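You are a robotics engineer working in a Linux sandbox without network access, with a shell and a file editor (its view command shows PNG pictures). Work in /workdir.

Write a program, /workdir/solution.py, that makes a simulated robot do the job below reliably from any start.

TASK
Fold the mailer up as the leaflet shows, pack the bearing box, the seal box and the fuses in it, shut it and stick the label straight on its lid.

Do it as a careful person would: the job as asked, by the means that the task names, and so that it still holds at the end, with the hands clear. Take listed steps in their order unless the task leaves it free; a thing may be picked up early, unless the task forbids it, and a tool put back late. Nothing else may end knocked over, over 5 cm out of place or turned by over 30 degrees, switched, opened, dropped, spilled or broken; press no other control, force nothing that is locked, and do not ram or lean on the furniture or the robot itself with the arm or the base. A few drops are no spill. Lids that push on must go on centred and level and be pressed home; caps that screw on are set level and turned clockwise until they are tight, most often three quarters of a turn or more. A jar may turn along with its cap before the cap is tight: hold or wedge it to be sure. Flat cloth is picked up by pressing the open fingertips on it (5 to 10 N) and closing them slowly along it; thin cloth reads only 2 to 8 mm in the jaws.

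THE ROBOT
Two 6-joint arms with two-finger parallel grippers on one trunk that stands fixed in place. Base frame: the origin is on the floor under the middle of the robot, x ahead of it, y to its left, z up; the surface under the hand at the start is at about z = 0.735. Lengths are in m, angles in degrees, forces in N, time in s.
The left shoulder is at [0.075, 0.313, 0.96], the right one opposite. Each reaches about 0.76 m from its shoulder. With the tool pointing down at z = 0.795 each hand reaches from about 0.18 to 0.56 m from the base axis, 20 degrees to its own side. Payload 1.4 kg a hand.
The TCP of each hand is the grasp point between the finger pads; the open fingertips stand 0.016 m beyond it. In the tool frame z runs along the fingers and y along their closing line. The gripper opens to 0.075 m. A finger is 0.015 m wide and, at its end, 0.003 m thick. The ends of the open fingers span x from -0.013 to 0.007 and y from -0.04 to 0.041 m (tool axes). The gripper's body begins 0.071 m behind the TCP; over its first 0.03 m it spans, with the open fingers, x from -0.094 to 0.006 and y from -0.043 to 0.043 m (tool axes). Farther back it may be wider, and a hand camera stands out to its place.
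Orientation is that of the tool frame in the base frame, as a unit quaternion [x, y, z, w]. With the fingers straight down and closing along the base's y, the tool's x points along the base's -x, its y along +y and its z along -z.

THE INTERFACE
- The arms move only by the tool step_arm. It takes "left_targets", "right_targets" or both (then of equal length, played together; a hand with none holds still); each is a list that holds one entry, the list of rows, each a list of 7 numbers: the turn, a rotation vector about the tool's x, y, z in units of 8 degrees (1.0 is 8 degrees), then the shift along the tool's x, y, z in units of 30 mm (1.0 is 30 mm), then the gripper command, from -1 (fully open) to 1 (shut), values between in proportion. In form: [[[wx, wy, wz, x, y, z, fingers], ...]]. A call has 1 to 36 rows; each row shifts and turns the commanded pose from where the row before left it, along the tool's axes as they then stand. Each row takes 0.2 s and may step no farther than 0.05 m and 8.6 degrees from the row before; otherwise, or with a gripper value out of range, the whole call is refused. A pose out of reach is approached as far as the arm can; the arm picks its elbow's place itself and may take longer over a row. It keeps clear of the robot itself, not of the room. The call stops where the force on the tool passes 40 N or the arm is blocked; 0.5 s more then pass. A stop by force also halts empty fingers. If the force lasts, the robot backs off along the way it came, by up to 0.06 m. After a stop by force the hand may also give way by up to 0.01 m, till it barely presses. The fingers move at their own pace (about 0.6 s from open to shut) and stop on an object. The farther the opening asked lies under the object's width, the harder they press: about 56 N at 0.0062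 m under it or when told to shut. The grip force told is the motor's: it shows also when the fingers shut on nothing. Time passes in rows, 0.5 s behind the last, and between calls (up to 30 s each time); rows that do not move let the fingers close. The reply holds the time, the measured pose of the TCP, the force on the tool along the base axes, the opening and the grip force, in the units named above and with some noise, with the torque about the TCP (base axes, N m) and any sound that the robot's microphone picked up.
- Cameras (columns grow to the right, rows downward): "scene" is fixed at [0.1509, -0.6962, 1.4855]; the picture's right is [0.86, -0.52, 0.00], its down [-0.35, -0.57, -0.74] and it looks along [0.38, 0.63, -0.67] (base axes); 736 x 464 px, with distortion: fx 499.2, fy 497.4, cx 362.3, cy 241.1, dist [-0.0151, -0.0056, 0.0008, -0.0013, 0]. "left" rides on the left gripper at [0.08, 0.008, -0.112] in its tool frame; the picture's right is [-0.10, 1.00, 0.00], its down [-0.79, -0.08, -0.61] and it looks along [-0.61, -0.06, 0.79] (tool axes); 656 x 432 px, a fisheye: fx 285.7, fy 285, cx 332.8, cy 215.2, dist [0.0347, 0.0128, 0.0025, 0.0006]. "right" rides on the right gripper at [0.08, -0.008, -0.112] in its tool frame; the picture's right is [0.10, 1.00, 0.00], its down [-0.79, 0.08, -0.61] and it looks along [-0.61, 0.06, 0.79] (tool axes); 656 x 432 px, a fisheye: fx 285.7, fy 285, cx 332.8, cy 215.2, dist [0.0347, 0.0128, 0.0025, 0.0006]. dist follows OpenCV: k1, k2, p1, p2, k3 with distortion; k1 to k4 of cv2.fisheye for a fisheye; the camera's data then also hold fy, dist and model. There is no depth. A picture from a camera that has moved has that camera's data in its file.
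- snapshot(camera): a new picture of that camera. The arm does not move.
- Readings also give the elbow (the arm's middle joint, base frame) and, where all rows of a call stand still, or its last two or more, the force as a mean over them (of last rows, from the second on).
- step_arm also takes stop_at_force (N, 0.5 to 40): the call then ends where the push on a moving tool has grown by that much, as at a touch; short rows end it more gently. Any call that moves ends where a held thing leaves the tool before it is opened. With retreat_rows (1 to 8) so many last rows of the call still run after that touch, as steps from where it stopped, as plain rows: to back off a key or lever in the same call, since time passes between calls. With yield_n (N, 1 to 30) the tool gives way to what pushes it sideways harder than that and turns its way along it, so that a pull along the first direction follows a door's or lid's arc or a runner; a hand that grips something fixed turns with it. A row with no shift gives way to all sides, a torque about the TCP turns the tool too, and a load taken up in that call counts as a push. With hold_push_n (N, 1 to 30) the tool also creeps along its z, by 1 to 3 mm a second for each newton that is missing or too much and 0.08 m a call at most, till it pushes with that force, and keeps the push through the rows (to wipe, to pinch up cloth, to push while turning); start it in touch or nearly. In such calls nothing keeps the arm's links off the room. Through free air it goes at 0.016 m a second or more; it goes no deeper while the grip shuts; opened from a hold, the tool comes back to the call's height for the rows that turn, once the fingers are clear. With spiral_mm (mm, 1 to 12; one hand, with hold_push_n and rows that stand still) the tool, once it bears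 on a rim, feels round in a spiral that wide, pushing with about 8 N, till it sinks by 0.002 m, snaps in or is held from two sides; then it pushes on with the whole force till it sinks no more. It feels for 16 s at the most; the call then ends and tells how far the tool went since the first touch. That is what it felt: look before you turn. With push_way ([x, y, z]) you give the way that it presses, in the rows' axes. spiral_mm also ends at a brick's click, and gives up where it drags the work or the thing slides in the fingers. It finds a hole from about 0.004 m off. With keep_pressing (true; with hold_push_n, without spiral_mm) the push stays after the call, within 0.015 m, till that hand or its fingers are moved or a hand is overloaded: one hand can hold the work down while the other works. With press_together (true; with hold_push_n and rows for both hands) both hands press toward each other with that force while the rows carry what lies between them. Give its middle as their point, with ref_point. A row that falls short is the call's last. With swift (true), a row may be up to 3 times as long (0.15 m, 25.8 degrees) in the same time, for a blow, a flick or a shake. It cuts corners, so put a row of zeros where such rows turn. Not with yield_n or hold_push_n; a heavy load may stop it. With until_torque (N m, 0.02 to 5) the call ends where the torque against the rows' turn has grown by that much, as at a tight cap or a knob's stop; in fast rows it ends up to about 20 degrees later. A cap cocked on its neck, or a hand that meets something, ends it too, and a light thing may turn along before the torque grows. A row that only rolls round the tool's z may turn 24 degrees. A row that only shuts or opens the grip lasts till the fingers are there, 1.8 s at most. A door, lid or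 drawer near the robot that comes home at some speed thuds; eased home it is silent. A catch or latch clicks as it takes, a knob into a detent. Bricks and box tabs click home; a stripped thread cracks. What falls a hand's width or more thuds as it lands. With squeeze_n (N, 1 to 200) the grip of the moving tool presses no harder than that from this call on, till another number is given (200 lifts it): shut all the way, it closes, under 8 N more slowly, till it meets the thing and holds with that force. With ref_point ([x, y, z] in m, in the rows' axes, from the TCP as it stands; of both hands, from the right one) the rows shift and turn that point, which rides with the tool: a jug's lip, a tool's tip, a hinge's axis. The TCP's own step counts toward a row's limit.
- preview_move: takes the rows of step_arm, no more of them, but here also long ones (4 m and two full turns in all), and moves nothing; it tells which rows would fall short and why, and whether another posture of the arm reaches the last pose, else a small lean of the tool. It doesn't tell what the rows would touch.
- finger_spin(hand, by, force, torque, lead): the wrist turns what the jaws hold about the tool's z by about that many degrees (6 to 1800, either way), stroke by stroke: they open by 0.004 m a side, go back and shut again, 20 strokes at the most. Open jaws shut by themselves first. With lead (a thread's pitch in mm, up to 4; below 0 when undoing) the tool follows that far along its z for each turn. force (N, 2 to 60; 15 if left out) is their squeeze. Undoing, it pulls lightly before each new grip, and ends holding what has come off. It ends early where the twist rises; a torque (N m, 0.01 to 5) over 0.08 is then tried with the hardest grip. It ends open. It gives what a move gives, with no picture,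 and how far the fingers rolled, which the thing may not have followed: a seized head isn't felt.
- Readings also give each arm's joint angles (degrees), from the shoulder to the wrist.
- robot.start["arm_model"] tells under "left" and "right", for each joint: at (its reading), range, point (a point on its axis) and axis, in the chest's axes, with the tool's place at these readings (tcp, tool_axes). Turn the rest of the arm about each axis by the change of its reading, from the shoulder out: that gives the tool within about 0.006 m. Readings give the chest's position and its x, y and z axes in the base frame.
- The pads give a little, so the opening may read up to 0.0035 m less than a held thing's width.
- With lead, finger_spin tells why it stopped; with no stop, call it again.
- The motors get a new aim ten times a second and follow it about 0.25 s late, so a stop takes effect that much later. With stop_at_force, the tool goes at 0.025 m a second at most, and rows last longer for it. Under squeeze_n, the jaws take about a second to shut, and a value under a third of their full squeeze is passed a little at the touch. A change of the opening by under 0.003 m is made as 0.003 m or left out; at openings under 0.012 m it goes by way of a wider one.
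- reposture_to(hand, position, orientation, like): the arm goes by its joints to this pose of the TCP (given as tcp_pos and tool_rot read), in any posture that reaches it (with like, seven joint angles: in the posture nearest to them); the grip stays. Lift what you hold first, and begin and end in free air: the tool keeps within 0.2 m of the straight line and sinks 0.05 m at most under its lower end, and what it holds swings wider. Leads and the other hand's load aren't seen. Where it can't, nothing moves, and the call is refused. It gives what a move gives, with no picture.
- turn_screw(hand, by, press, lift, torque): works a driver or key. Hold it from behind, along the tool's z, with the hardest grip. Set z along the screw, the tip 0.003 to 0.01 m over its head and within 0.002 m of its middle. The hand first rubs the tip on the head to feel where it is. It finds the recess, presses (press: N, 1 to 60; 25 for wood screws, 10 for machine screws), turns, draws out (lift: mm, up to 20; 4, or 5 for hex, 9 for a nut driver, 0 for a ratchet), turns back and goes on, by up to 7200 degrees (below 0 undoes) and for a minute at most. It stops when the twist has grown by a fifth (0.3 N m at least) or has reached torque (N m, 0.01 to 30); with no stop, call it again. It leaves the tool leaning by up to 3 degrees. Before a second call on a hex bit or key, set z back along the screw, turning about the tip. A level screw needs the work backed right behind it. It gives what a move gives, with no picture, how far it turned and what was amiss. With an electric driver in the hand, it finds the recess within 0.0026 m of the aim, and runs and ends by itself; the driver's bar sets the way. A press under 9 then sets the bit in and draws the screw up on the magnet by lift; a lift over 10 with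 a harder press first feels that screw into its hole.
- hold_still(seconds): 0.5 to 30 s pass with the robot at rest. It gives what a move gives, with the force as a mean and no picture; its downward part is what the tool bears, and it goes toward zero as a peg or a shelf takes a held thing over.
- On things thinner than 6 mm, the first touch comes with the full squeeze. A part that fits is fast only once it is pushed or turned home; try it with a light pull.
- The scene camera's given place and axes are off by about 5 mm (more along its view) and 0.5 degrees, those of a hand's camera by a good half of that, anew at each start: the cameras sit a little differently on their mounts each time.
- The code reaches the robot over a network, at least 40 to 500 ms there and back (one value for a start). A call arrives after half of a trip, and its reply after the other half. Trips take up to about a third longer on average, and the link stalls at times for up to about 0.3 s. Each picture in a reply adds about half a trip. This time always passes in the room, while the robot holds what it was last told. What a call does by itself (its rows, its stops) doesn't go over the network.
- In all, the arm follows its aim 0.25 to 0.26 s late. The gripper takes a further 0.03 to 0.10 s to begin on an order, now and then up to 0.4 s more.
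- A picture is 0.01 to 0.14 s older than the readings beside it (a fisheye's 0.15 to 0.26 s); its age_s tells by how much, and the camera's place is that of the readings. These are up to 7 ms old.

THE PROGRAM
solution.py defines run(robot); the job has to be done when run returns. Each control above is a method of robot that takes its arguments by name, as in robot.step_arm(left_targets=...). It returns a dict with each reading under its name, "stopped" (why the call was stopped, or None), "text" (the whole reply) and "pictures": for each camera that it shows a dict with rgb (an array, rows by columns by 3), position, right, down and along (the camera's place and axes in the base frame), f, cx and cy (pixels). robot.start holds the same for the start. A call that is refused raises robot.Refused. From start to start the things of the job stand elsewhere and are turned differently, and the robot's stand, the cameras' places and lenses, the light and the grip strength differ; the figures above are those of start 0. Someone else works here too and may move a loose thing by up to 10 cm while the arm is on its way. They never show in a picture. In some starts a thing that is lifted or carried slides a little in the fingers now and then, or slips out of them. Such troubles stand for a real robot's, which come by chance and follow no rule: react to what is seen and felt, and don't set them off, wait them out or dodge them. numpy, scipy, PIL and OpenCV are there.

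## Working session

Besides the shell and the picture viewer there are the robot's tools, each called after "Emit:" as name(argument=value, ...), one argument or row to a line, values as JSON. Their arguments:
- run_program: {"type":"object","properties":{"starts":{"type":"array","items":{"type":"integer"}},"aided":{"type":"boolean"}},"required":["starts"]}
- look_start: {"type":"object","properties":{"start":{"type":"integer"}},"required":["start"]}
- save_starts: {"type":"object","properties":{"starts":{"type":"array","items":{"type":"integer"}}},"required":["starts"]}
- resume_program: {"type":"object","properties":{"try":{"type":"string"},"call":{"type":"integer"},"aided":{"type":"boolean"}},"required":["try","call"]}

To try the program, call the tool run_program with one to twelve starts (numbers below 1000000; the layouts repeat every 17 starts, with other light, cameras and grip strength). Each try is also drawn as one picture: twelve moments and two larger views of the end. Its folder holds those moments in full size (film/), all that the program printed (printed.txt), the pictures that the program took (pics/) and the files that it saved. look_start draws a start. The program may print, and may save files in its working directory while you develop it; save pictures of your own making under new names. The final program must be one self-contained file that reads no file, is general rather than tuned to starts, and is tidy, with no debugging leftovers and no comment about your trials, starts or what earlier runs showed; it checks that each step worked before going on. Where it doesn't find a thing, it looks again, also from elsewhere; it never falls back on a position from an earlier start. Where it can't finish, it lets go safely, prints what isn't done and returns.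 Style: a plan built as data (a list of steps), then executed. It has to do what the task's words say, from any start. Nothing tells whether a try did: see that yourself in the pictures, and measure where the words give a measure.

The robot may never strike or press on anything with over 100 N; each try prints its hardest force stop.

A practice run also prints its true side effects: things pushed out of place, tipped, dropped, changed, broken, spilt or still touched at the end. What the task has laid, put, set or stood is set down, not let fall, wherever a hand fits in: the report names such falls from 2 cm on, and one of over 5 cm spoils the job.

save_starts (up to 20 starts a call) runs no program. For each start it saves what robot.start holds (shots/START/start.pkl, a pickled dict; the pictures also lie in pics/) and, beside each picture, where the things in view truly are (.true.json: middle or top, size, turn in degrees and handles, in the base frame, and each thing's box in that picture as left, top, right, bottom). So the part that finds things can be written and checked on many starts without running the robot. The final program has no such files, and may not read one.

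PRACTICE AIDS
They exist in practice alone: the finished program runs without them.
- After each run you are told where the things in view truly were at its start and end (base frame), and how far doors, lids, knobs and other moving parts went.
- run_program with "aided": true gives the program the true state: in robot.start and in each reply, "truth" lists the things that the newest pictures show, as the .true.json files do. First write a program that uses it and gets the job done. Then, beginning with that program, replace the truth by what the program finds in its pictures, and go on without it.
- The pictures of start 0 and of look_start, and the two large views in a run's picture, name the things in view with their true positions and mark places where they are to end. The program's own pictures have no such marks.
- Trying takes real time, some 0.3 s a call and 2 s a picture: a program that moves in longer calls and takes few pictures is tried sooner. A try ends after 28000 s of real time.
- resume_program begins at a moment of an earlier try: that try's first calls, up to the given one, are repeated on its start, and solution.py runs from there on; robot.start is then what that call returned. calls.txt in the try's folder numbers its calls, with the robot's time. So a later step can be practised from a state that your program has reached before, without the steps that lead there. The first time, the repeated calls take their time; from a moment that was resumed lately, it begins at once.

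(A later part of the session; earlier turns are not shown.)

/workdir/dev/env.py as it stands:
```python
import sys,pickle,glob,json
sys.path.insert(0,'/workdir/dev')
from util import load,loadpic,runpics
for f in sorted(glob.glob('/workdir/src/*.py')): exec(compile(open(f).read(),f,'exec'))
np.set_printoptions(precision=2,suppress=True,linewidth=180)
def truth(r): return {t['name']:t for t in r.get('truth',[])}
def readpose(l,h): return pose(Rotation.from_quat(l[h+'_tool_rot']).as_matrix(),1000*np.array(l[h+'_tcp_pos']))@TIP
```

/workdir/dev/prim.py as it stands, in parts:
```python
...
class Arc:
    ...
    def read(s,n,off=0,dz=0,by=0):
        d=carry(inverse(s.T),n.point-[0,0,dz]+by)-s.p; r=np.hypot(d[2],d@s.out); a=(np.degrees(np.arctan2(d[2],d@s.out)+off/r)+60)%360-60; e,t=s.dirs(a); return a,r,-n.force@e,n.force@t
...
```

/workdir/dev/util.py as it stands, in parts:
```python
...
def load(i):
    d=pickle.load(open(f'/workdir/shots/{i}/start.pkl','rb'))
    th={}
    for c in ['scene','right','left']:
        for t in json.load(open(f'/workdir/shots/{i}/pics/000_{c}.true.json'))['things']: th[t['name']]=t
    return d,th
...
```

```bash
cd /workdir; cat dev/util.py dev/fit0.py dev/fit1.py dev/cal3.py dev/mont.py dev/zoom.py; cat dev/e2.py; ls shots/0 shots/0/pics; cat shots/0/pics/000_scene.true.json | head -c 2500
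```

```text
import json,pickle,numpy as np,cv2
def load(i):
    d=pickle.load(open(f'/workdir/shots/{i}/start.pkl','rb'))
    th={}
    for c in ['scene','right','left']:
        for t in json.load(open(f'/workdir/shots/{i}/pics/000_{c}.true.json'))['things']: th[t['name']]=t
    return d,th
def loadpic(path):
    p=json.load(open(path[:-4]+'.json'))
    for k in ('position','right','down','along','dist'): p[k]=np.array(p[k],float)
    p['rgb']=cv2.imread(path)[:,:,::-1].copy()
    return p
def project(p,P):
    R=np.array([p['right'],p['down'],p['along']])
    c=(np.asarray(P)-p['position'])@R.T
    d=p['dist']
    if p['model']=='fisheye':
        r=np.hypot(c[...,0],c[...,1]); t=np.arctan2(r,c[...,2]); t2=t*t
        s=t*(1+t2*(d[0]+t2*(d[1]+t2*(d[2]+t2*d[3]))))/np.maximum(r,1e-9)
        x,y=c[...,0]*s,c[...,1]*s
    else:
        x,y=c[...,0]/c[...,2],c[...,1]/c[...,2]; r2=x*x+y*y
        k=1+r2*(d[0]+r2*(d[1]+r2*d[4]))
        x,y=x*k+2*d[2]*x*y+d[3]*(r2+2*x*x),y*k+d[2]*(r2+2*y*y)+2*d[3]*x*y
    return np.stack([p['f']*x+p['cx'],p['fy']*y+p['cy']],-1)
def rect(p,c,psi,z,ur,vr,res):
    u=np.arange(ur[1],ur[0],-res); v=np.arange(vr[1],vr[0],-res)
    U,V=np.meshgrid(u,v,indexing='ij'); cs,sn=np.cos(psi),np.sin(psi)
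    P=np.stack([c[0]+cs*U-sn*V,c[1]+sn*U+cs*V,np.full_like(U,z)],-1)
    m=project(p,P).astype(np.float32)
    return cv2.remap(p['rgb'],m[...,0],m[...,1],cv2.INTER_CUBIC)
import glob
from scipy.spatial.transform import Rotation as Rot
def runpics(run):
    L=pickle.load(open(f'/workdir/runs/{run}/log.pkl','rb'))
    files=[f for f in sorted(glob.glob(f'/workdir/runs/{run}/pics/*.png'),key=lambda f:int(f.split('/')[-1].split('_')[0])) if not f.split('/')[-1].startswith('000')]
    k=0; out=[]; last=None; prev=None
    for l in L:
        if 'snap' in l: out.append((l['snap'],files[k],last,prev,l)); k+=1
        else: prev=last; last=l
    return out
import sys; sys.path.insert(0,'/workdir/dev')
from util import *; from lib0 import *
from scipy.ndimage import gaussian_filter1d
HALF=[(274,0),(274,58),(272,67),(266,74),(256,77),(224,77),(224,82),(221,83),(200,130),(163,130),(140,116),(124,100),(116,85),(114,90),(111,120),(98,140),(62,140),(59.5,137),None,(57,143),(57,151),(52,158),(50,213),(-50,213),(-52,158),(-57,151),(-57,143),None,(-59.5,137),(-62,140),(-98,140),(-111,120),(-114,90),(-114,10),(-107,7),(-104,0)]
def outline(half,step=4):
    P=[];N=[]
    for a,b in zip(half,half[1:]):
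        if a is None or b is None: continue
        a=np.array(a,float);b=np.array(b,float); L=np.linalg.norm(b-a); n=max(1,int(round(L/step))); t=(b-a)/L
        for i in range(n):
            p=a+(b-a)*(i+.5)/n
            for s in (1,-1): P.append([p[0],s*p[1],3]); N.append([t[1],-s*t[0],0])
    return np.array(P)/1000,np.array(N)
def camT(p): return pose(Rot.from_matrix(np.array([p['right'],p['down'],p['along']]).T).as_matrix(),p['position'])
def withT(p,T): return dict(p,right=T[:3,0],down=T[:3,1],along=T[:3,2],position=T[:3,3])
def samp(im,xy): return cv2.remap(im,xy[...,0].astype(np.float32),xy[...,1].astype(np.float32),cv2.INTER_LINEAR)
def delta(x): return pose(rv(x[:3]),x[3:])
def fit(p,M,P,N):
    T=inv(M)@camT(p); f=p['rgb'].astype(np.float32); 
    g=cv2.GaussianBlur(f,(0,0),0.8); br=(g[...,0]-g[...,1]); rel=br/(g.sum(2)/3+15); lum=g.mean(2)
    for rad in (30,22,14,8,5,3,3):
        pp=withT(p,T); Pz=P.copy(); facing=((T[:3,3]-P)*N).sum(1)>0; Pz[facing,2]=0.0015
        a=project(pp,Pz); t=project(pp,Pz+0.001*np.c_[-N[:,1],N[:,0],N[:,2]])-a; t/=np.linalg.norm(t,axis=1)[:,None]
        n=np.c_[t[:,1],-t[:,0]]; n*=np.sign(((project(pp,Pz+0.001*N)-a)*n).sum(1))[:,None]
        s=np.arange(-rad-4,rad+4.01,0.5); xy=a[:,None]+s[None,:,None]*n[:,None]
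        v=sum(samp(rel,xy+k*t[:,None]) for k in (-1,0,1))/3; l=samp(lum,xy)
        d=-gaussian_filter1d(v,1.5,axis=1,order=1)
        ref=np.percentile(l[:,0],75)
        ok=(l[:,16:]>0.5*l[:,:-16])&(l[:,:-16]>0.5*ref)&(v[:,:-16]-v[:,16:]>0.12)
        j=np.argmax(d[:,8:-8]*ok*(1-0.3*np.abs(s[8:-8])/rad),1); i=np.arange(len(a)); good=ok[i,j]; j=j+8
        den=d[i,j-1]-2*d[i,j]+d[i,j+1]; good&=(d[i,j]>=d[i,j-1])&(d[i,j]>=d[i,j+1])&(den<0)
        off=s[j]+0.25*(d[i,j-1]-d[i,j+1])/np.where(good,den,-1)
        tgt=a+(off[:,None]-0.11)*n
        for it in range(4):
            res=lambda x:((project(withT(p,T@delta(x)),Pz)-tgt)*n).sum(1)[good]
            r=res(np.zeros(6)); J=np.array([(res(np.eye(6)[k]*1e-5)-r)/1e-5 for k in range(6)]).T
            w=1/(1+(r/(rad/5 if it else rad))**2)
            H=J.T@(J*w[:,None]); x=-np.linalg.solve(H+np.diag([1,1,1,1e3*rad**2,1e3*rad**2,1e3*rad**2]),J.T@(w*r)); T=T@delta(x)
    scale=np.linalg.norm(((project(pp,Pz+0.001*N)-a)*n).sum(1)[:,None],axis=1)
    full=np.full(len(P),np.nan); full[good]=-r/scale[good]
    fit.last=(Pz[good],N[good],tgt[good],n[good],r)
    return T,good.sum(),np.median(np.abs(r)),H,full
if __name__=='__main__':
    P,N=outline(HALF); stack=[]
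    for s in (0,3,6):
        d,th=load(s); m=th['mailer']; M=pose(rz(m['yaw']+90),[*m['centre'][:2],0.735])
        o=[]
        for cam,f,l,prev,_ in runpics(f'003_start{s}'):
            p=loadpic(f); T,n,e,H,_=fit(p,M,P,N); o.append((n,round(e,2)))
            if n>150 and e<0.6 and T[2,3]<0.27 and len(stack)<60:
                im=rect(withT(p,T),[0,0],0,0.003,(-0.13,0.29),(-0.23,0.23),0.0004); stack.append(im)
        print(s,' '.join(f'{a}/{b}' for a,b in o))
    st=np.array(stack); print(st.shape)
    med=np.concatenate([np.percentile(st[:,i:i+100],60,axis=0) for i in range(0,st.shape[1],100)]).astype(np.uint8)
    cv2.imwrite('tmp/tex.png',med[:,:,::-1])
from fit0 import *
HALF=[(275,0),(275,55),(273.3,63.5),(268.6,70.3),(261.5,75),(253,76.5),(225,76.5),None,(215.3,85),(201.3,129.8),(163,129.8),(140,115.6),(128,104.8),(120,94),None,(111.7,96),(110.5,115),(97.3,140.5),(63.5,140.5),None,(54,152),(50.6,212),(42,212),None,(17,212),(-17,212),None,(-42,212),(-50.6,212),(-54,152),None,(-63.5,140.5),(-97.3,140.5),(-110.5,115),(-112,91),None,(-114,88),(-114,10.5),(-107,7.7),(-103.5,0)]
if __name__=='__main__':
    P,N=outline(HALF); P[:,0]*=1.0087+0.0025*P[:,0]; P[:,1]*=1.0149-0.006*P[:,0]; data={}; F=[]
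    for s in (0,3,6):
        d,th=load(s); m=th['mailer']; M=pose(rz(m['yaw']+90),[*m['centre'][:2],0.735])
        data[s]=[]
        for cam,f,l,prev,sn in runpics(f'003_start{s}'):
            p=loadpic(f); T,n,e,H,full=fit(p,M,P,N); F.append(full)
            data[s].append(dict(cam=cam,T=T,n=n,e=e,H=H,l=l,prev=prev,C=camT(p),M=M,f=f,obs=fit.last,pic={k:v for k,v in p.items() if k!="rgb"}))
    pickle.dump(data,open('/workdir/tmp/cal.pkl','wb'))
    F=np.nanmedian(F,0)
from fit0 import *
np.set_printoptions(precision=2,suppress=True,linewidth=200)
data=pickle.load(open('/workdir/tmp/cal.pkl','rb'))
exec(open('cal1.py').read().split('for s in data')[0].split("rb'))\n")[1])
G=dict(off=[0.05]*6,cam=[0.005]*3+[0.002]*3,bt=[0.015]*3,br=[0.01]*3,gear=[0.01]*6,link=[0.004]*6,flex=[0.003]*6,sin=[0.005]*6,cos=[0.005]*6,aff=[0.02]*9)
sl={}; n=0
for k_,v in G.items(): sl[k_]=slice(n,n+len(v)); n+=len(v)
FLEX=np.radians([0,0.04,0.04,0.28,0.28,0.28]); PLAY=np.radians([0,0,0,0.09,0.07,0]); DIR=np.radians([-0.13,-0.02,0,-0.01,-0.02,-0.02])
def cam(k,x,p,dq=0):
    q=x['q']; qc=q-np.radians([20,40,80,50,90,0])
    T,A,P=k.fk(q+dq+p[sl['off']]+(FLEX+p[sl['flex']])*x['g']+PLAY*np.tanh(x['g']/0.05)+DIR*x['dir']+p[sl['gear']]*qc+p[sl['sin']]*np.sin(qc)+p[sl['cos']]*np.cos(qc),True)
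    C=T@x['X']@delta(p[sl['cam']]); l=p[sl['link']]
    C[:3,3]+=l[0]*unit(P[2]-P[1])+l[1]*unit(P[3]-P[2])+l[2]*np.cross(A[3],A[4])+l[3]*A[1]+l[4]*np.cross(A[1],[0,0,1])+l[5]*A[4]
    S=pose(np.eye(3),k.pt[0])
    return S@delta(np.r_[p[sl['br']],p[sl['bt']]])@inv(S)@C
def err(k,x,p,dq=0):
    X=inv(x['M']@x['T'])@cam(k,x,p,dq); return np.r_[rlog(X[:3,:3]),X[:3,3]]
lin=[]
for s in data:
    d,th=load(s)
    for h in ('right','left'):
        k=Kin(d,h); D=[x for x in data[s] if x['cam']==h and x['e']<0.45 and x['n']>=85]
        for x in D:
            x['q']=np.radians(x['l'][h+'_joint angles'])[Kin.J]; x['dir']=np.sign(x['q']-np.radians(x['prev'][h+'_joint angles'])[Kin.J])
            x['g']=grav(k,x['q']); x['X']=inv(k.fk(x['q']))@x['C']
        p=np.zeros(n)
        for it in range(3):
            H=0;g=0;c=0
            for x in D:
                r=err(k,x,p); J=np.stack([(err(k,x,p+1e-6*e)-r)/1e-6 for e in np.eye(n)],1); Q=np.stack([(err(k,x,p,1e-6*e)-r)/1e-6 for e in np.eye(6)],1)
                W=np.linalg.inv(0.36*np.linalg.inv(x['H'])+np.radians(0.05)**2*Q@Q.T); r=r-J@p
                H=H+J.T@W@J; g=g+J.T@W@r; c+=r@W@r
            sig=np.concatenate([np.array(v)*(1 if k_ in ('off','cam','bt','br') else 1e-5) for k_,v in G.items()])
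            p=-np.linalg.solve(H+np.diag(sig**-2.),g)
        lin.append((H,g,c,len(D)*6))
print([l[3] for l in lin])
for extra in [(),('br',),('gear',),('link',),('flex',),('sin','cos'),('aff',),('br','gear'),('br','link'),('br','flex'),tuple(G)]:
    sig=np.concatenate([np.array(v)*(1 if k_ in ('off','cam','bt')+extra else 1e-5) for k_,v in G.items()])
    ps=[-np.linalg.solve(H+np.diag(sig**-2.),g) for H,g,c,_ in lin]
    print(extra,[int(l[2]+l[1]@p) for l,p in zip(lin,ps)])
    if len(extra)==1: e=np.array(ps)[:,sl[extra[0]]]*1e3; print('    mean',e.mean(0),'sd',e.std(0))
import sys,cv2,numpy as np,glob
def mont(files,cols,w,out='/workdir/tmp/m.png'):
    ims=[]
    for f in files:
        im=cv2.imread(f) if isinstance(f,str) else f
        im=cv2.resize(im,(w,int(w*0.645)),interpolation=cv2.INTER_AREA if w<im.shape[1] else cv2.INTER_CUBIC)
        im=(255*(im/255.)**0.75).astype(np.uint8)
        if isinstance(f,str): cv2.putText(im,f.split('/')[-1][:-4],(3,14),0,0.5,(0,255,255),1)
        ims.append(im)
    while len(ims)%cols: ims.append(np.zeros_like(ims[0]))
    cv2.imwrite(out,np.vstack([np.hstack(ims[i:i+cols]) for i in range(0,len(ims),cols)]))
if __name__=='__main__':
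    mont(sys.argv[3:],int(sys.argv[1]),int(sys.argv[2]))
# zoom.py run x y z half(mm) n cams : crops round a 3D point in the last n pictures of each camera
import sys; sys.path.insert(0,'/workdir/dev')
from util import *
run=sys.argv[1]; P=np.array([float(x) for x in sys.argv[2:5]])/1000; half=float(sys.argv[5])/1000; n=int(sys.argv[6]); rows=[]; W=min(380,1500//n)
for c in sys.argv[7:]:
    row=[]
    for f in sorted(glob.glob(f'/workdir/runs/{run}*/pics/*_{c}.png'),key=lambda f:int(f.split('/')[-1].split('_')[0]))[-n:]:
        p=loadpic(f); u=project(p,P); s=int(2*half*p['f']/np.linalg.norm(P-p['position']))
        t=cv2.resize(cv2.getRectSubPix(p['rgb'][:,:,::-1].copy(),(s,s),tuple(np.clip(u,0,[655,431]).astype(float))),(W,W),interpolation=cv2.INTER_CUBIC); cv2.putText(t,f.split('/')[-1][:-4],(3,14),0,0.5,(0,255,255)); row.append(t)
    rows.append(np.hstack(row+[np.zeros_like(row[0])]*(n-len(row))))
cv2.imwrite('/workdir/tmp/m.png',np.vstack(rows))
def run(robot):
    b=Bot(robot); K={h:Kin(robot.start,h) for h in ('left','right')}
    m=truth(robot.start)['mailer']; c=np.array(m['centre'])
    rng=np.random.default_rng(int(c[0]*1000))
    park={'left':pose(DOWN,[0.30,0.45,0.97]),'right':pose(DOWN,[0.30,-0.48,0.97])}
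    q={h:K[h].at.copy() for h in K}
    def goq(h,q1,g):
        p=jline(K[h],q[h],q1,g); b.play({h:p+[p[-1]]*2}); q[h]=q1
        if 'reach' in b.r['text']: print(b.r['text'].split('\n')[17:])
    qp={h:K[h].ik(park[h],q[h],n=100)[0] for h in K}
    goq('left',qp['left'],-1)
    for h,sg in (('right',-1),('left',1)):
        n=0
        while n<36:
            p=c+rng.uniform([-0.08,-0.12,0.06],[0.14,0.12,0.22])+[0,0.04*sg,0]
            R=rx(-sg*rng.uniform(-15,55))@ry(rng.uniform(-30,25))@rz(rng.uniform(-130,130))@DOWN
            T=pose(R,p); cam=T@[0.08,0,-0.112,1]
            if cam[2]<0.86 or cam[0]<0.2 or (T@[-0.1,0,-0.06,1])[2]<0.82 or (T@[-0.1,0,-0.06,1])[0]<0.2: continue
            if unit(c+[0.05,0,0]-cam[:3])@(R@[-0.5,0,0.86])<0.85: continue
            q1,e=K[h].ik(T,np.radians([25,35,80,50,90,0]),margin=0.12,n=80)
            if e>1e-4 or q1[2]<0.55: continue
            n+=1; goq(h,q1,1 if n%4 else -1); b.snap(h)
        goq(h,qp[h],-1)
    b.snap('scene')
    b.save()
shots/0:
pics
start.pkl

shots/0/pics:
000_left.json
000_left.png
000_left.true.json
000_right.json
000_right.png
000_right.true.json
000_scene.json
000_scene.png
000_scene.true.json
{"time_s": 0.0, "things": [{"name": "mailer", "centre": [0.364, -0.08, 0.736], "size": [0.186, 0.113, 0.003], "yaw": -92.0, "tilt": 0, "foot_top_z": [0.735, 0.738], "box": [256, 267, 348, 353]}, {"name": "bearing box", "centre": [0.63, 0.273, 0.753], "size": [0.055, 0.055, 0.019], "yaw": 65.0, "tilt": 0, "foot_top_z": [0.744, 0.763], "box": [323, 162, 346, 182]}, {"name": "mailer inside", "top": [0.368, -0.08, 0.738], "size": [0.142, 0.086], "yaw": -92.0}, {"name": "seal box", "centre": [0.562, 0.324, 0.758], "size": [0.044, 0.044, 0.028], "yaw": 54.0, "tilt": 0, "foot_top_z": [0.744, 0.772]}, {"name": "fuses",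 "centre": [0.493, 0.375, 0.755], "size": [0.062, 0.03, 0.022], "yaw": 64.0, "tilt": 0, "foot_top_z": [0.744, 0.766]}, {"name": "label", "centre": [0.409, -0.417, 0.81], "size": [0.06, 0.08, 0.0], "yaw": -79.0, "tilt": 0, "foot_top_z": [0.809, 0.811], "box": [388, 383, 456, 445]}, {"name": "mailer front wall", "centre": [0.279, -0.077, 0.736], "moves": "turns", "axis": [0.03, 1.0, 0.0], "pivot": [0.307, -0.078, 0.736], "now": 0.0, "shut_open": [90.0, 0.0], "box": [229, 287, 290, 366]}, {"name": "mailer right front ear", "centre": [0.276, -0.192, 0.736], "handles": [[0.279, -0.212, 0.736]], "moves": "turns", "axis": [-1.0, 0.03, 0.0], "pivot": [0.274, -0.167, 0.736], "now": -0.0, "shut_open": [90.0, 0.0], "box": [261, 352, 300, 384]}, {"name": "mailer right outer wall", "centre": [0.36, -0.202, 0.736], "moves": "turns", "axis": [-1.0, 0.03, 0.0], "pivot": [0.361, -0.173, 0.736], "now": -0.0, "shut_open": [90.0, 0.0], "box": [292, 328, 363, 379]}, {"name": "mailer right wall top", "centre": [0.358, -0.235, 0.736], "moves": "turns", "axis": [-1.0, 0.03, 0.0], "pivot": [0.359, -0.231, 0.736], "now": 0.0, "shut_open": [90.0, 0.0], "box": [306, 351, 362, 380]}, {"name": "mailer back wall", "centre": [0.449, -0.083, 0.736], "moves": "turns", "axis": [-0.03, -1.0, 0.0], "pivot": [0.42, -0.082, 0.736], "now": -0.0, "shut_open": [90.0, 0.0], "box": [307, 258, 373, 328]}, {"name": "mailer right inner wall", "centre": [0.357, -0.267, 0.736], "handles": [[0.357, -0.287, 0.736]], "moves": "turns", "axis": [-1.0, 0.03, 0.0], "pivot": [0.358, -0.238, 0.736], "now": 0.0, "shut_open": [90.0, 0.0], "box": [307, 354, 377, 405]}, {"name": "mailer right back ear", "centre": [0.444, -0.198, 0.736], "handles": [[0.439, -0.217, 0.736]], "moves": "turns", "axis": [-1.0, 0.03, 0.0], "pivot": [0.447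, -0.173, 0.736], "now": 0.0, "shut_open": [90.0, 0.0], "box": [349, 316, 379, 3
```

```bash
cd /workdir; python3 dev/mont.py 4 480 $(for i in 0 1 2 3 4 5 6 7 8 9 10 11 12 13 14 15; do echo shots/$i/pics/000_scene.png; done); cp tmp/m.png tmp/m1.png;  python3 dev/mont.py 4 480 $(for i in 0 1 2 3 4 5 6 7; do echo shots/$i/pics/000_left.png shots/$i/pics/000_right.png; done)
python3 - <<'E'
exec(open('/workdir/dev/env.py').read())
for i in range(17):
    d,th=load(i)
    def f(n):
        t=th.get(n); return '   -   ' if not t else '(%4.0f,%4.0f,%4.0f)'%(t['centre'][0]*1000,t['centre'][1]*1000,t['yaw']+90)
    print(i,*[n[0]+f(n) for n in ('mailer','bearing box','seal box','fuses','label')],np.round(d['pictures']['scene']['position'],2),np.round(d['left_tcp_pos'],2),np.round(d['right_tcp_pos'],2))
print([n for n in th if not n.startswith('mailer ')])
E
```

```text
0 m( 364, -80,  -2) b( 630, 273, 155) s( 562, 324, 144) f( 493, 375, 154) l( 409,-417,  11) [ 0.15 -0.7   1.49] [0.3  0.55 0.95] [ 0.31 -0.13  0.98]
1 m( 297,-127,   1) b( 470, 338, -63) s( 492, 255, -74) f( 514, 172, -64) l( 333,-483,  31) [0.31 0.57 1.65] [0.27 0.46 0.99] [ 0.3  -0.15  0.99]
2 m( 222,-179,  13) b( 447, 289, 247) s( 398, 219, 236) f( 349, 148, 246) l( 309,-473,  31) [ 0.37 -1.03  1.17] [0.32 0.1  0.95] [ 0.32 -0.24  1.01]
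3 m( 344, -24,  15) b( 376, 420, -82) s( 370, 334, 267) f( 364, 249, -83) l( 329,-431,  -1) [0.16 1.11 1.58] [0.33 0.22 0.98] [ 0.27 -0.05  0.95]
4 m( 356, -20,  37) b( 319, 258,  30) s( 401, 284,  19) f( 483, 309,  29) l( 398,-489,  23) [0.06 0.1  2.23] [0.24 0.49 1.02] [ 0.31 -0.11  0.95]
5 m( 444,-109, -26) b( 471, 217,  88) s( 491, 300,  77) f( 512, 383,  87) l( 482,-345, -32) [ 0.23 -0.57  1.64] [0.31 0.54 0.95] [ 0.27 -0.45  0.98]
6 m( 439,-142, -17) b( 410, 249,  59) s( 469, 312,  48) f( 527, 375,  58) l( 410,-443, -17) [0.2  0.75 1.42] [0.31 0.12 0.95] [ 0.31 -0.13  1.  ]
7 m( 343,  21,  26) b( 547, 353, 175) s( 465, 378, 164) f( 383, 402, 174) l( 422,-311,  -8) [0.37 0.76 1.55] [0.2  0.51 1.03] [ 0.27 -0.01  0.95]
8 m( 331,-167, -17) b( 310, 315, -31) s( 373, 257, -42) f( 436, 199, -32) l( 370,-475,  18) [0.16 0.72 1.38] [0.31 0.13 0.99] [ 0.36 -0.16  0.95]
9 m( 339,-245, -24) b( 480,  79,  75) s( 519, 156,  64) f( 558, 232,  74) l( 373,-547, -28) [0.14 0.52 1.7 ] [0.38 0.45 0.95] [ 0.32 -0.22  1.  ]
10 m( 454,  63,   5) b( 583, 346,  39) s( 659, 385,  28) f( 735, 425,  38) l( 533,-298, -23) [0.47 0.95 1.47] [0.26 0.59 0.95] [ 0.33 -0.08  0.95]
11 m( 468, -93,  21) b( 540, 306, -69) s( 554, 221, -80) f( 568, 136, -70) l( 407,-498,  12) [-0.08 -0.96  1.78] [0.34 0.52 0.95] [ 0.36 -0.16  0.95]
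12 m( 391, -77, -29) b( 249, 307, -16) s( 324, 267, -27) f( 400, 226, -17) l( 315,-449,   6) [0.12 1.08 1.6 ] [0.3  0.15 0.98] [ 0.26 -0.07  0.98]
13 m( 387,-134,  31) b( 263, 357, -22) s( 334, 309, -33) f( 405, 261, -23) l( 338,-472,  26) [ 0.28 -0.76  1.59] [0.31 0.12 1.  ] [ 0.35 -0.18  0.95]
14 m( 375,-109, -23) b( 534, 243, 170) s( 454, 275, 159) f( 375, 306, 169) l( 360,-468,   7) [ 0.09 -0.88  1.39] [0.38 0.2  0.95] [ 0.3  -0.15  0.99]
15 m( 330,-163, 111) b( 374, 251,  43) s( 448, 296,  32) f( 521, 340,  42) l( 351,-415, -15) [ 0.22 -0.68  1.61] [0.26 0.09 1.  ] [ 0.3  -0.14  1.02]
16 m( 355,  48,  17) b( 340, 420, -30) s( 404, 362, -41) f( 467, 304, -31) l( 427,-320,  -5) [0.32 0.91 1.4 ] [0.31 0.34 0.98] [ 0.27 -0.01  0.95]
['mailer', 'bearing box', 'seal box', 'fuses', 'label', 'spares board']
```

View /workdir/tmp/m1.png

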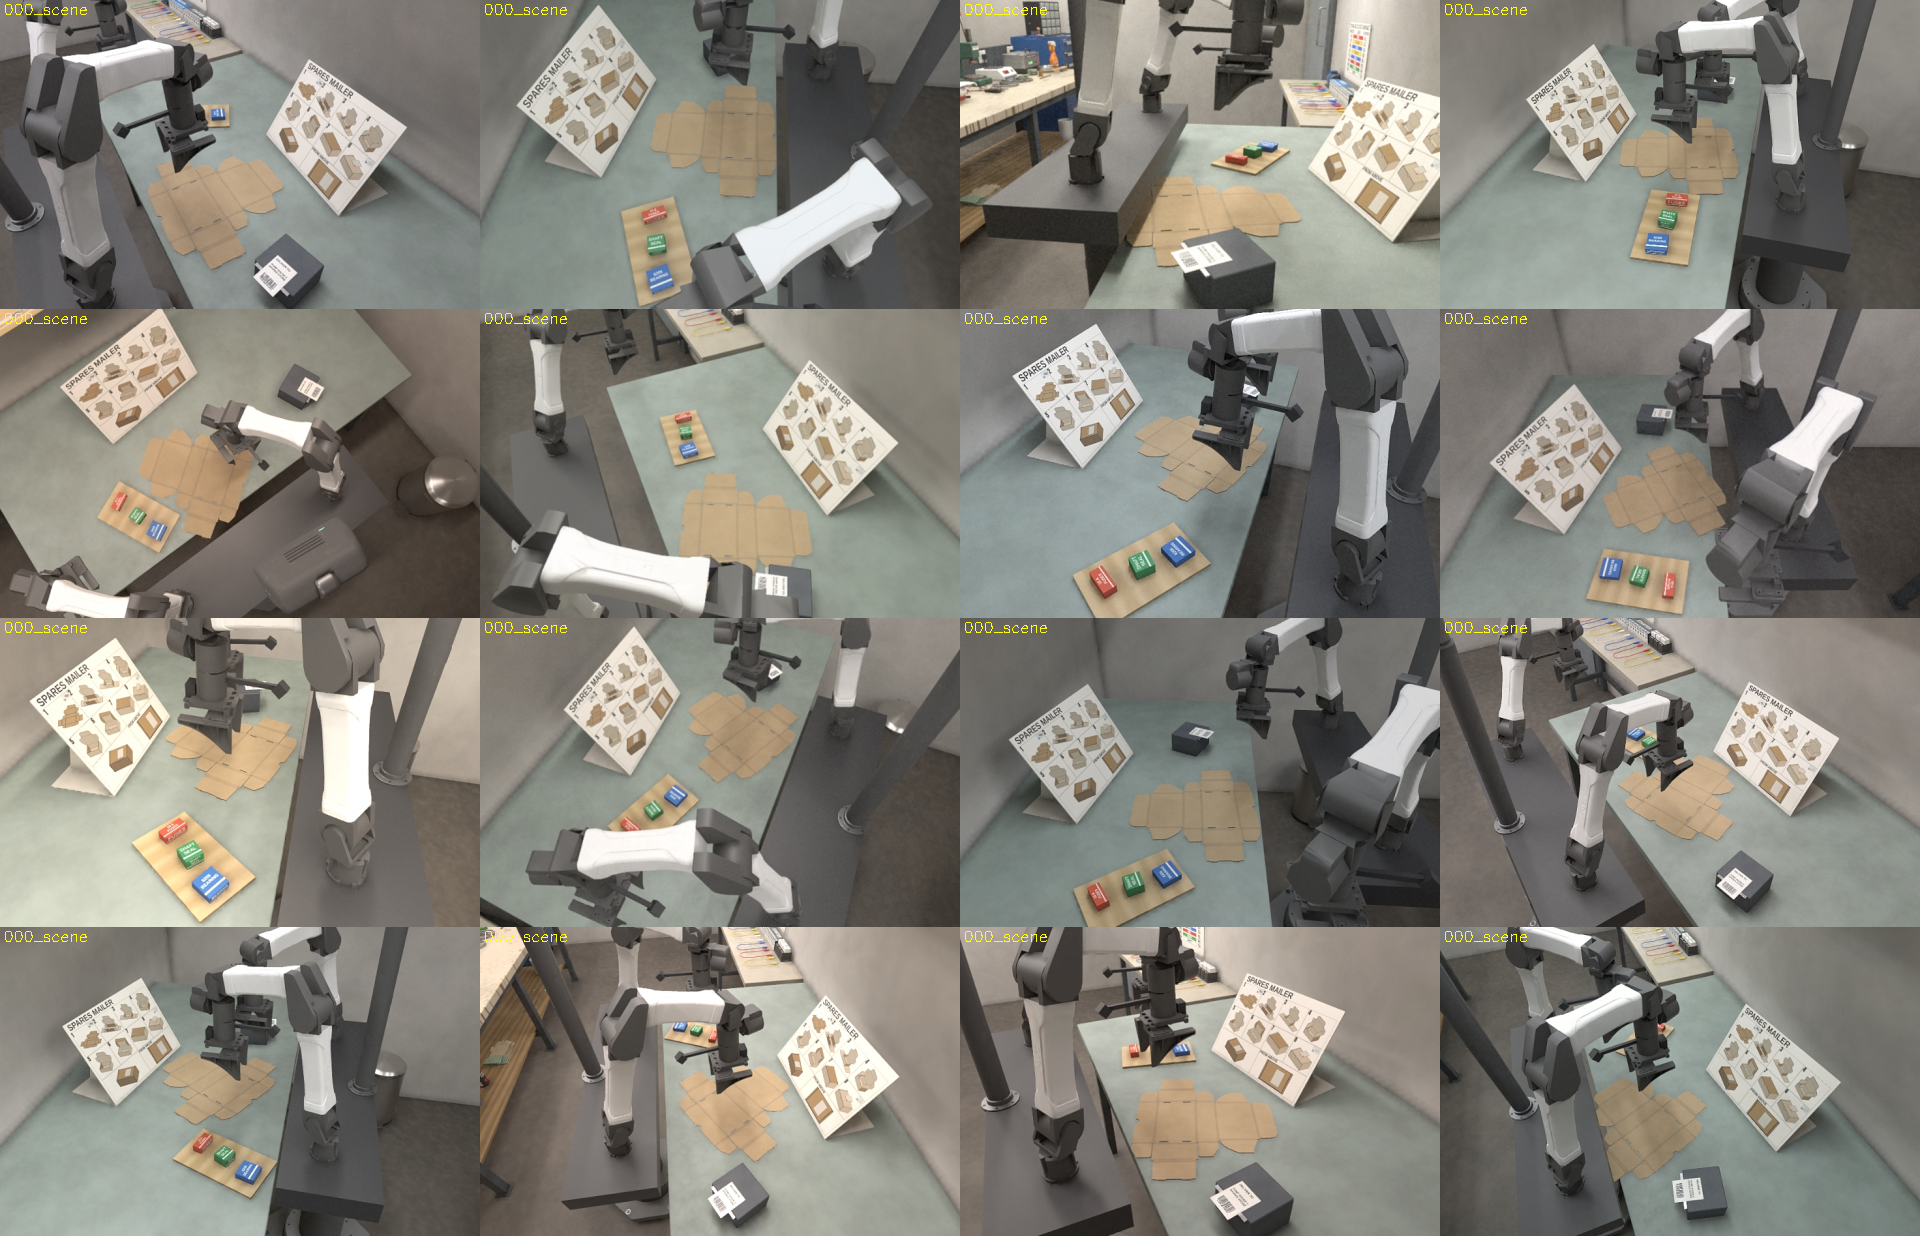

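View /workdir/tmp/m.png

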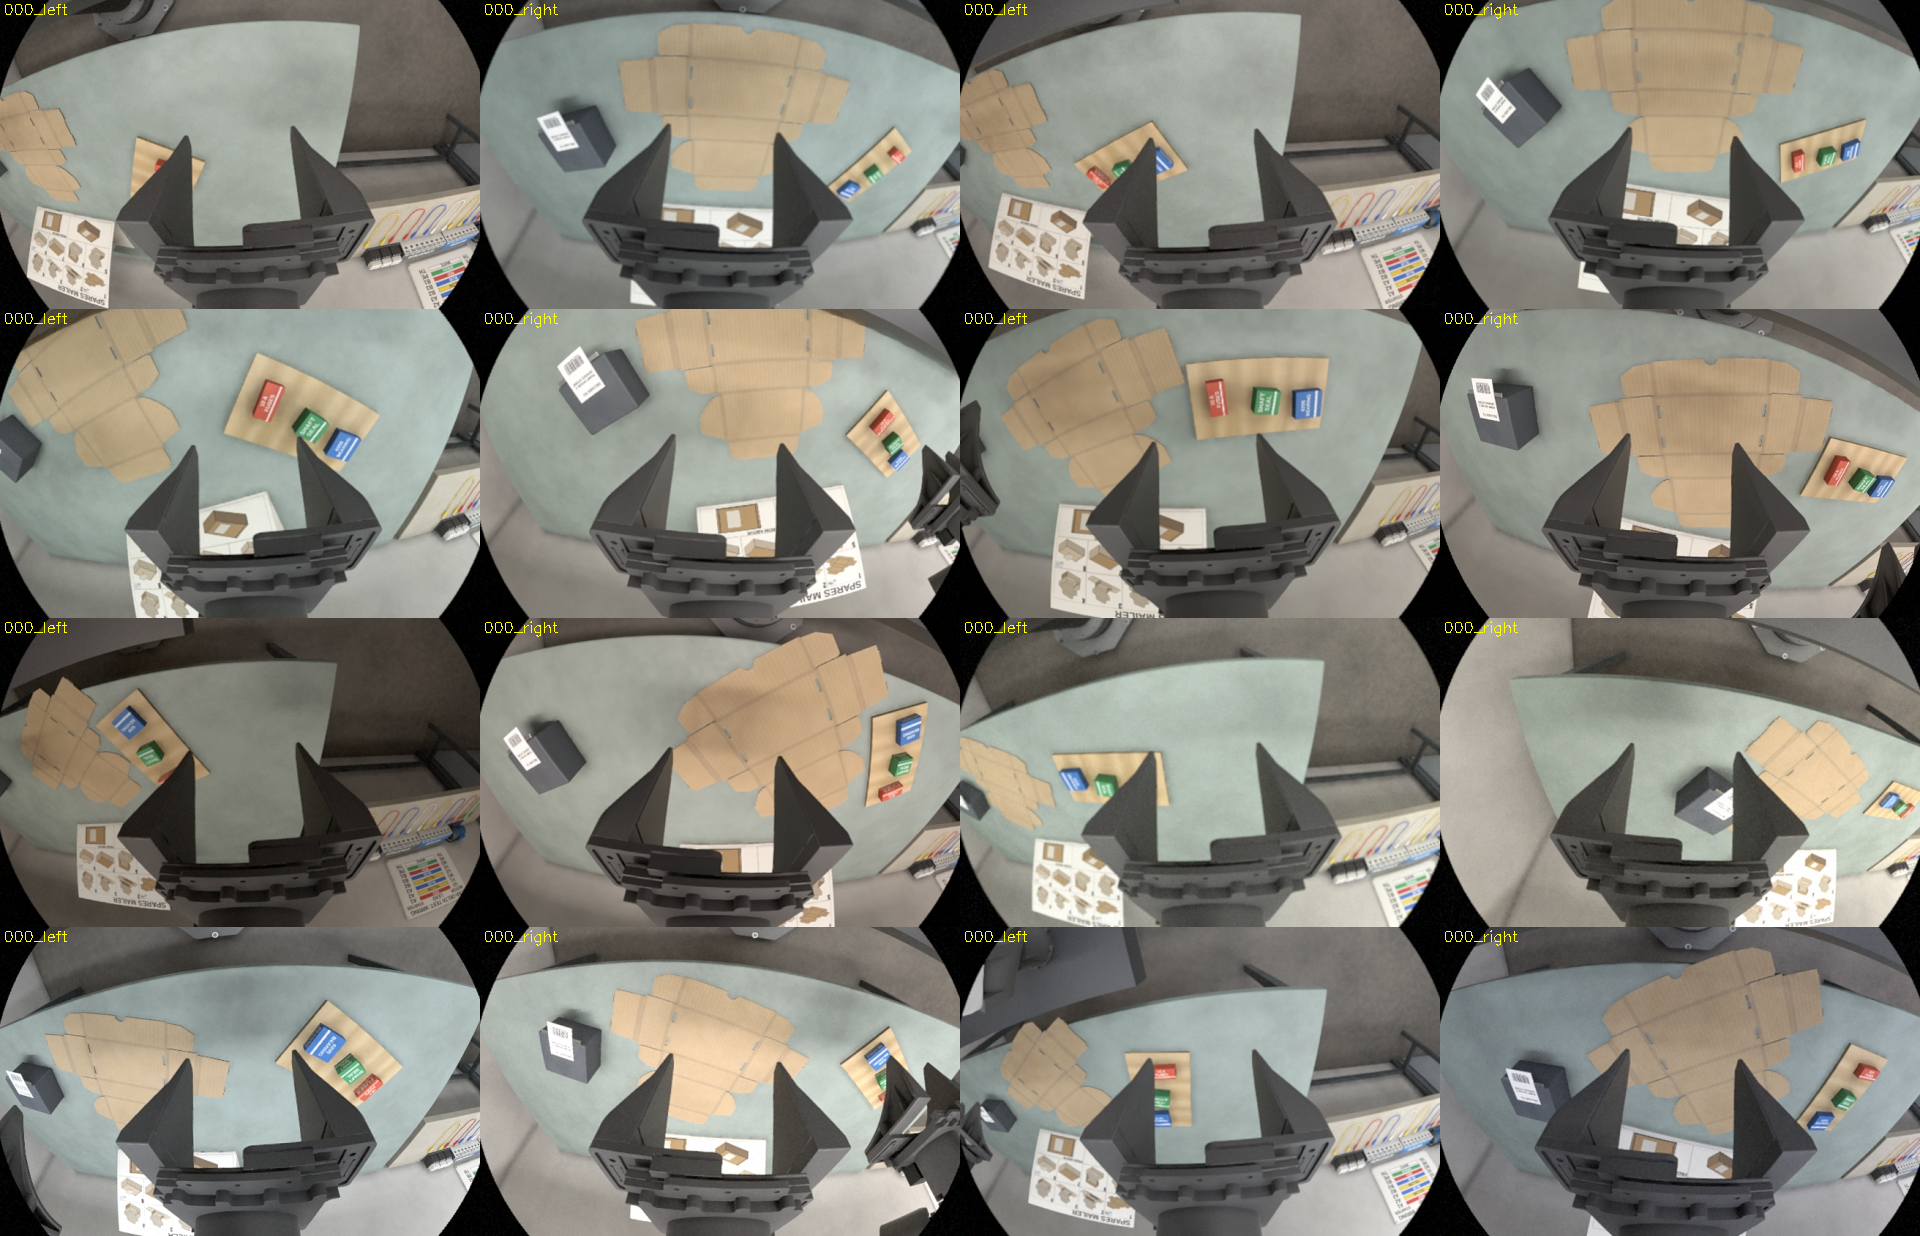

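```bash
cd /workdir; ls runs | tr '\n' ' '; for r in 035 037 039 042 044 048; do echo; echo $r $(ls runs/${r}_start0/pics/*.png | xargs -n1 basename | tr '\n' ' '); done
```

```text
002_start0 003_start0 003_start3 003_start6 004_start0 005_start0 006_start0 007_start0 008_start0 009_start0 010_start0 011_start0 012_start0 013_start0 013_start5 014_start0 015_start0 016_start0 017_start0 018_start0 019_start0 020_start0 021_start0 022_start0 023_start0 024_start0 025_start0 026_start0 027_start0 028_start0 029_start0 030_start0 031_start0 032_start0 033_start0 034_start0 035_start0 036_start0 037_start0 038_start0 039_start0 040_start0 041_start0 042_start0 043_start0 044_start0 045_start0 046_start0 047_start0 048_start0 049_start0 050_start0 051_start0 052_start0 053_start0 054_start0 
035 094_scene.png 095_left.png 096_right.png 106_right.png 112_scene.png 114_right.png 120_scene.png 122_left.png

037 076_scene.png 078_scene.png 079_left.png 080_right.png 087_right.png 097_left.png 108_right.png 113_scene.png 115_right.png 121_scene.png 123_left.png 125_scene.png 126_left.png 127_right.png 131_scene.png 132_left.png 133_right.png 143_scene.png 144_left.png 145_right.png

039 167_scene.png 168_left.png 169_right.png 187_right.png 190_scene.png 191_left.png 192_right.png 194_scene.png 195_left.png 196_right.png 205_scene.png 206_left.png 207_right.png 217_scene.png 218_left.png 219_right.png 224_scene.png 226_scene.png 228_scene.png 229_left.png 230_right.png

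042 252_right.png 253_scene.png 254_left.png 255_right.png 266_scene.png 267_left.png 268_right.png 272_scene.png 274_scene.png 276_scene.png 277_left.png 278_right.png 284_scene.png 286_scene.png 288_scene.png 290_scene.png 292_scene.png 294_scene.png 296_scene.png 297_left.png 298_right.png

044 271_right.png 272_scene.png 273_left.png 274_right.png 279_scene.png 280_left.png 281_right.png 287_scene.png 290_scene.png 291_left.png 292_right.png 299_scene.png 301_scene.png 303_scene.png 305_scene.png 307_scene.png 309_scene.png 311_scene.png 313_scene.png 315_scene.png 316_left.png 317_right.png 320_scene.png 321_left.png 322_right.png

048 295_right.png 296_scene.png 297_left.png 298_right.png 305_scene.png 307_scene.png 309_scene.png 311_scene.png 313_scene.png 315_scene.png 317_scene.png 319_scene.png 322_scene.png 323_left.png 324_right.png 327_scene.png 328_left.png 329_right.png 332_scene.png 334_scene.png 336_scene.png 338_scene.png 339_left.png 340_right.png 342_scene.png 343_left.png 344_right.png
```

```bash
cd /workdir; python3 dev/mont.py 3 656 runs/037_start0/pics/{079_left,115_right,123_left,126_left,127_right}.png runs/039_start0/pics/{168_left,195_left}.png runs/048_start0/pics/{298_right,343_left}.png
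```

```text
(no output)
```

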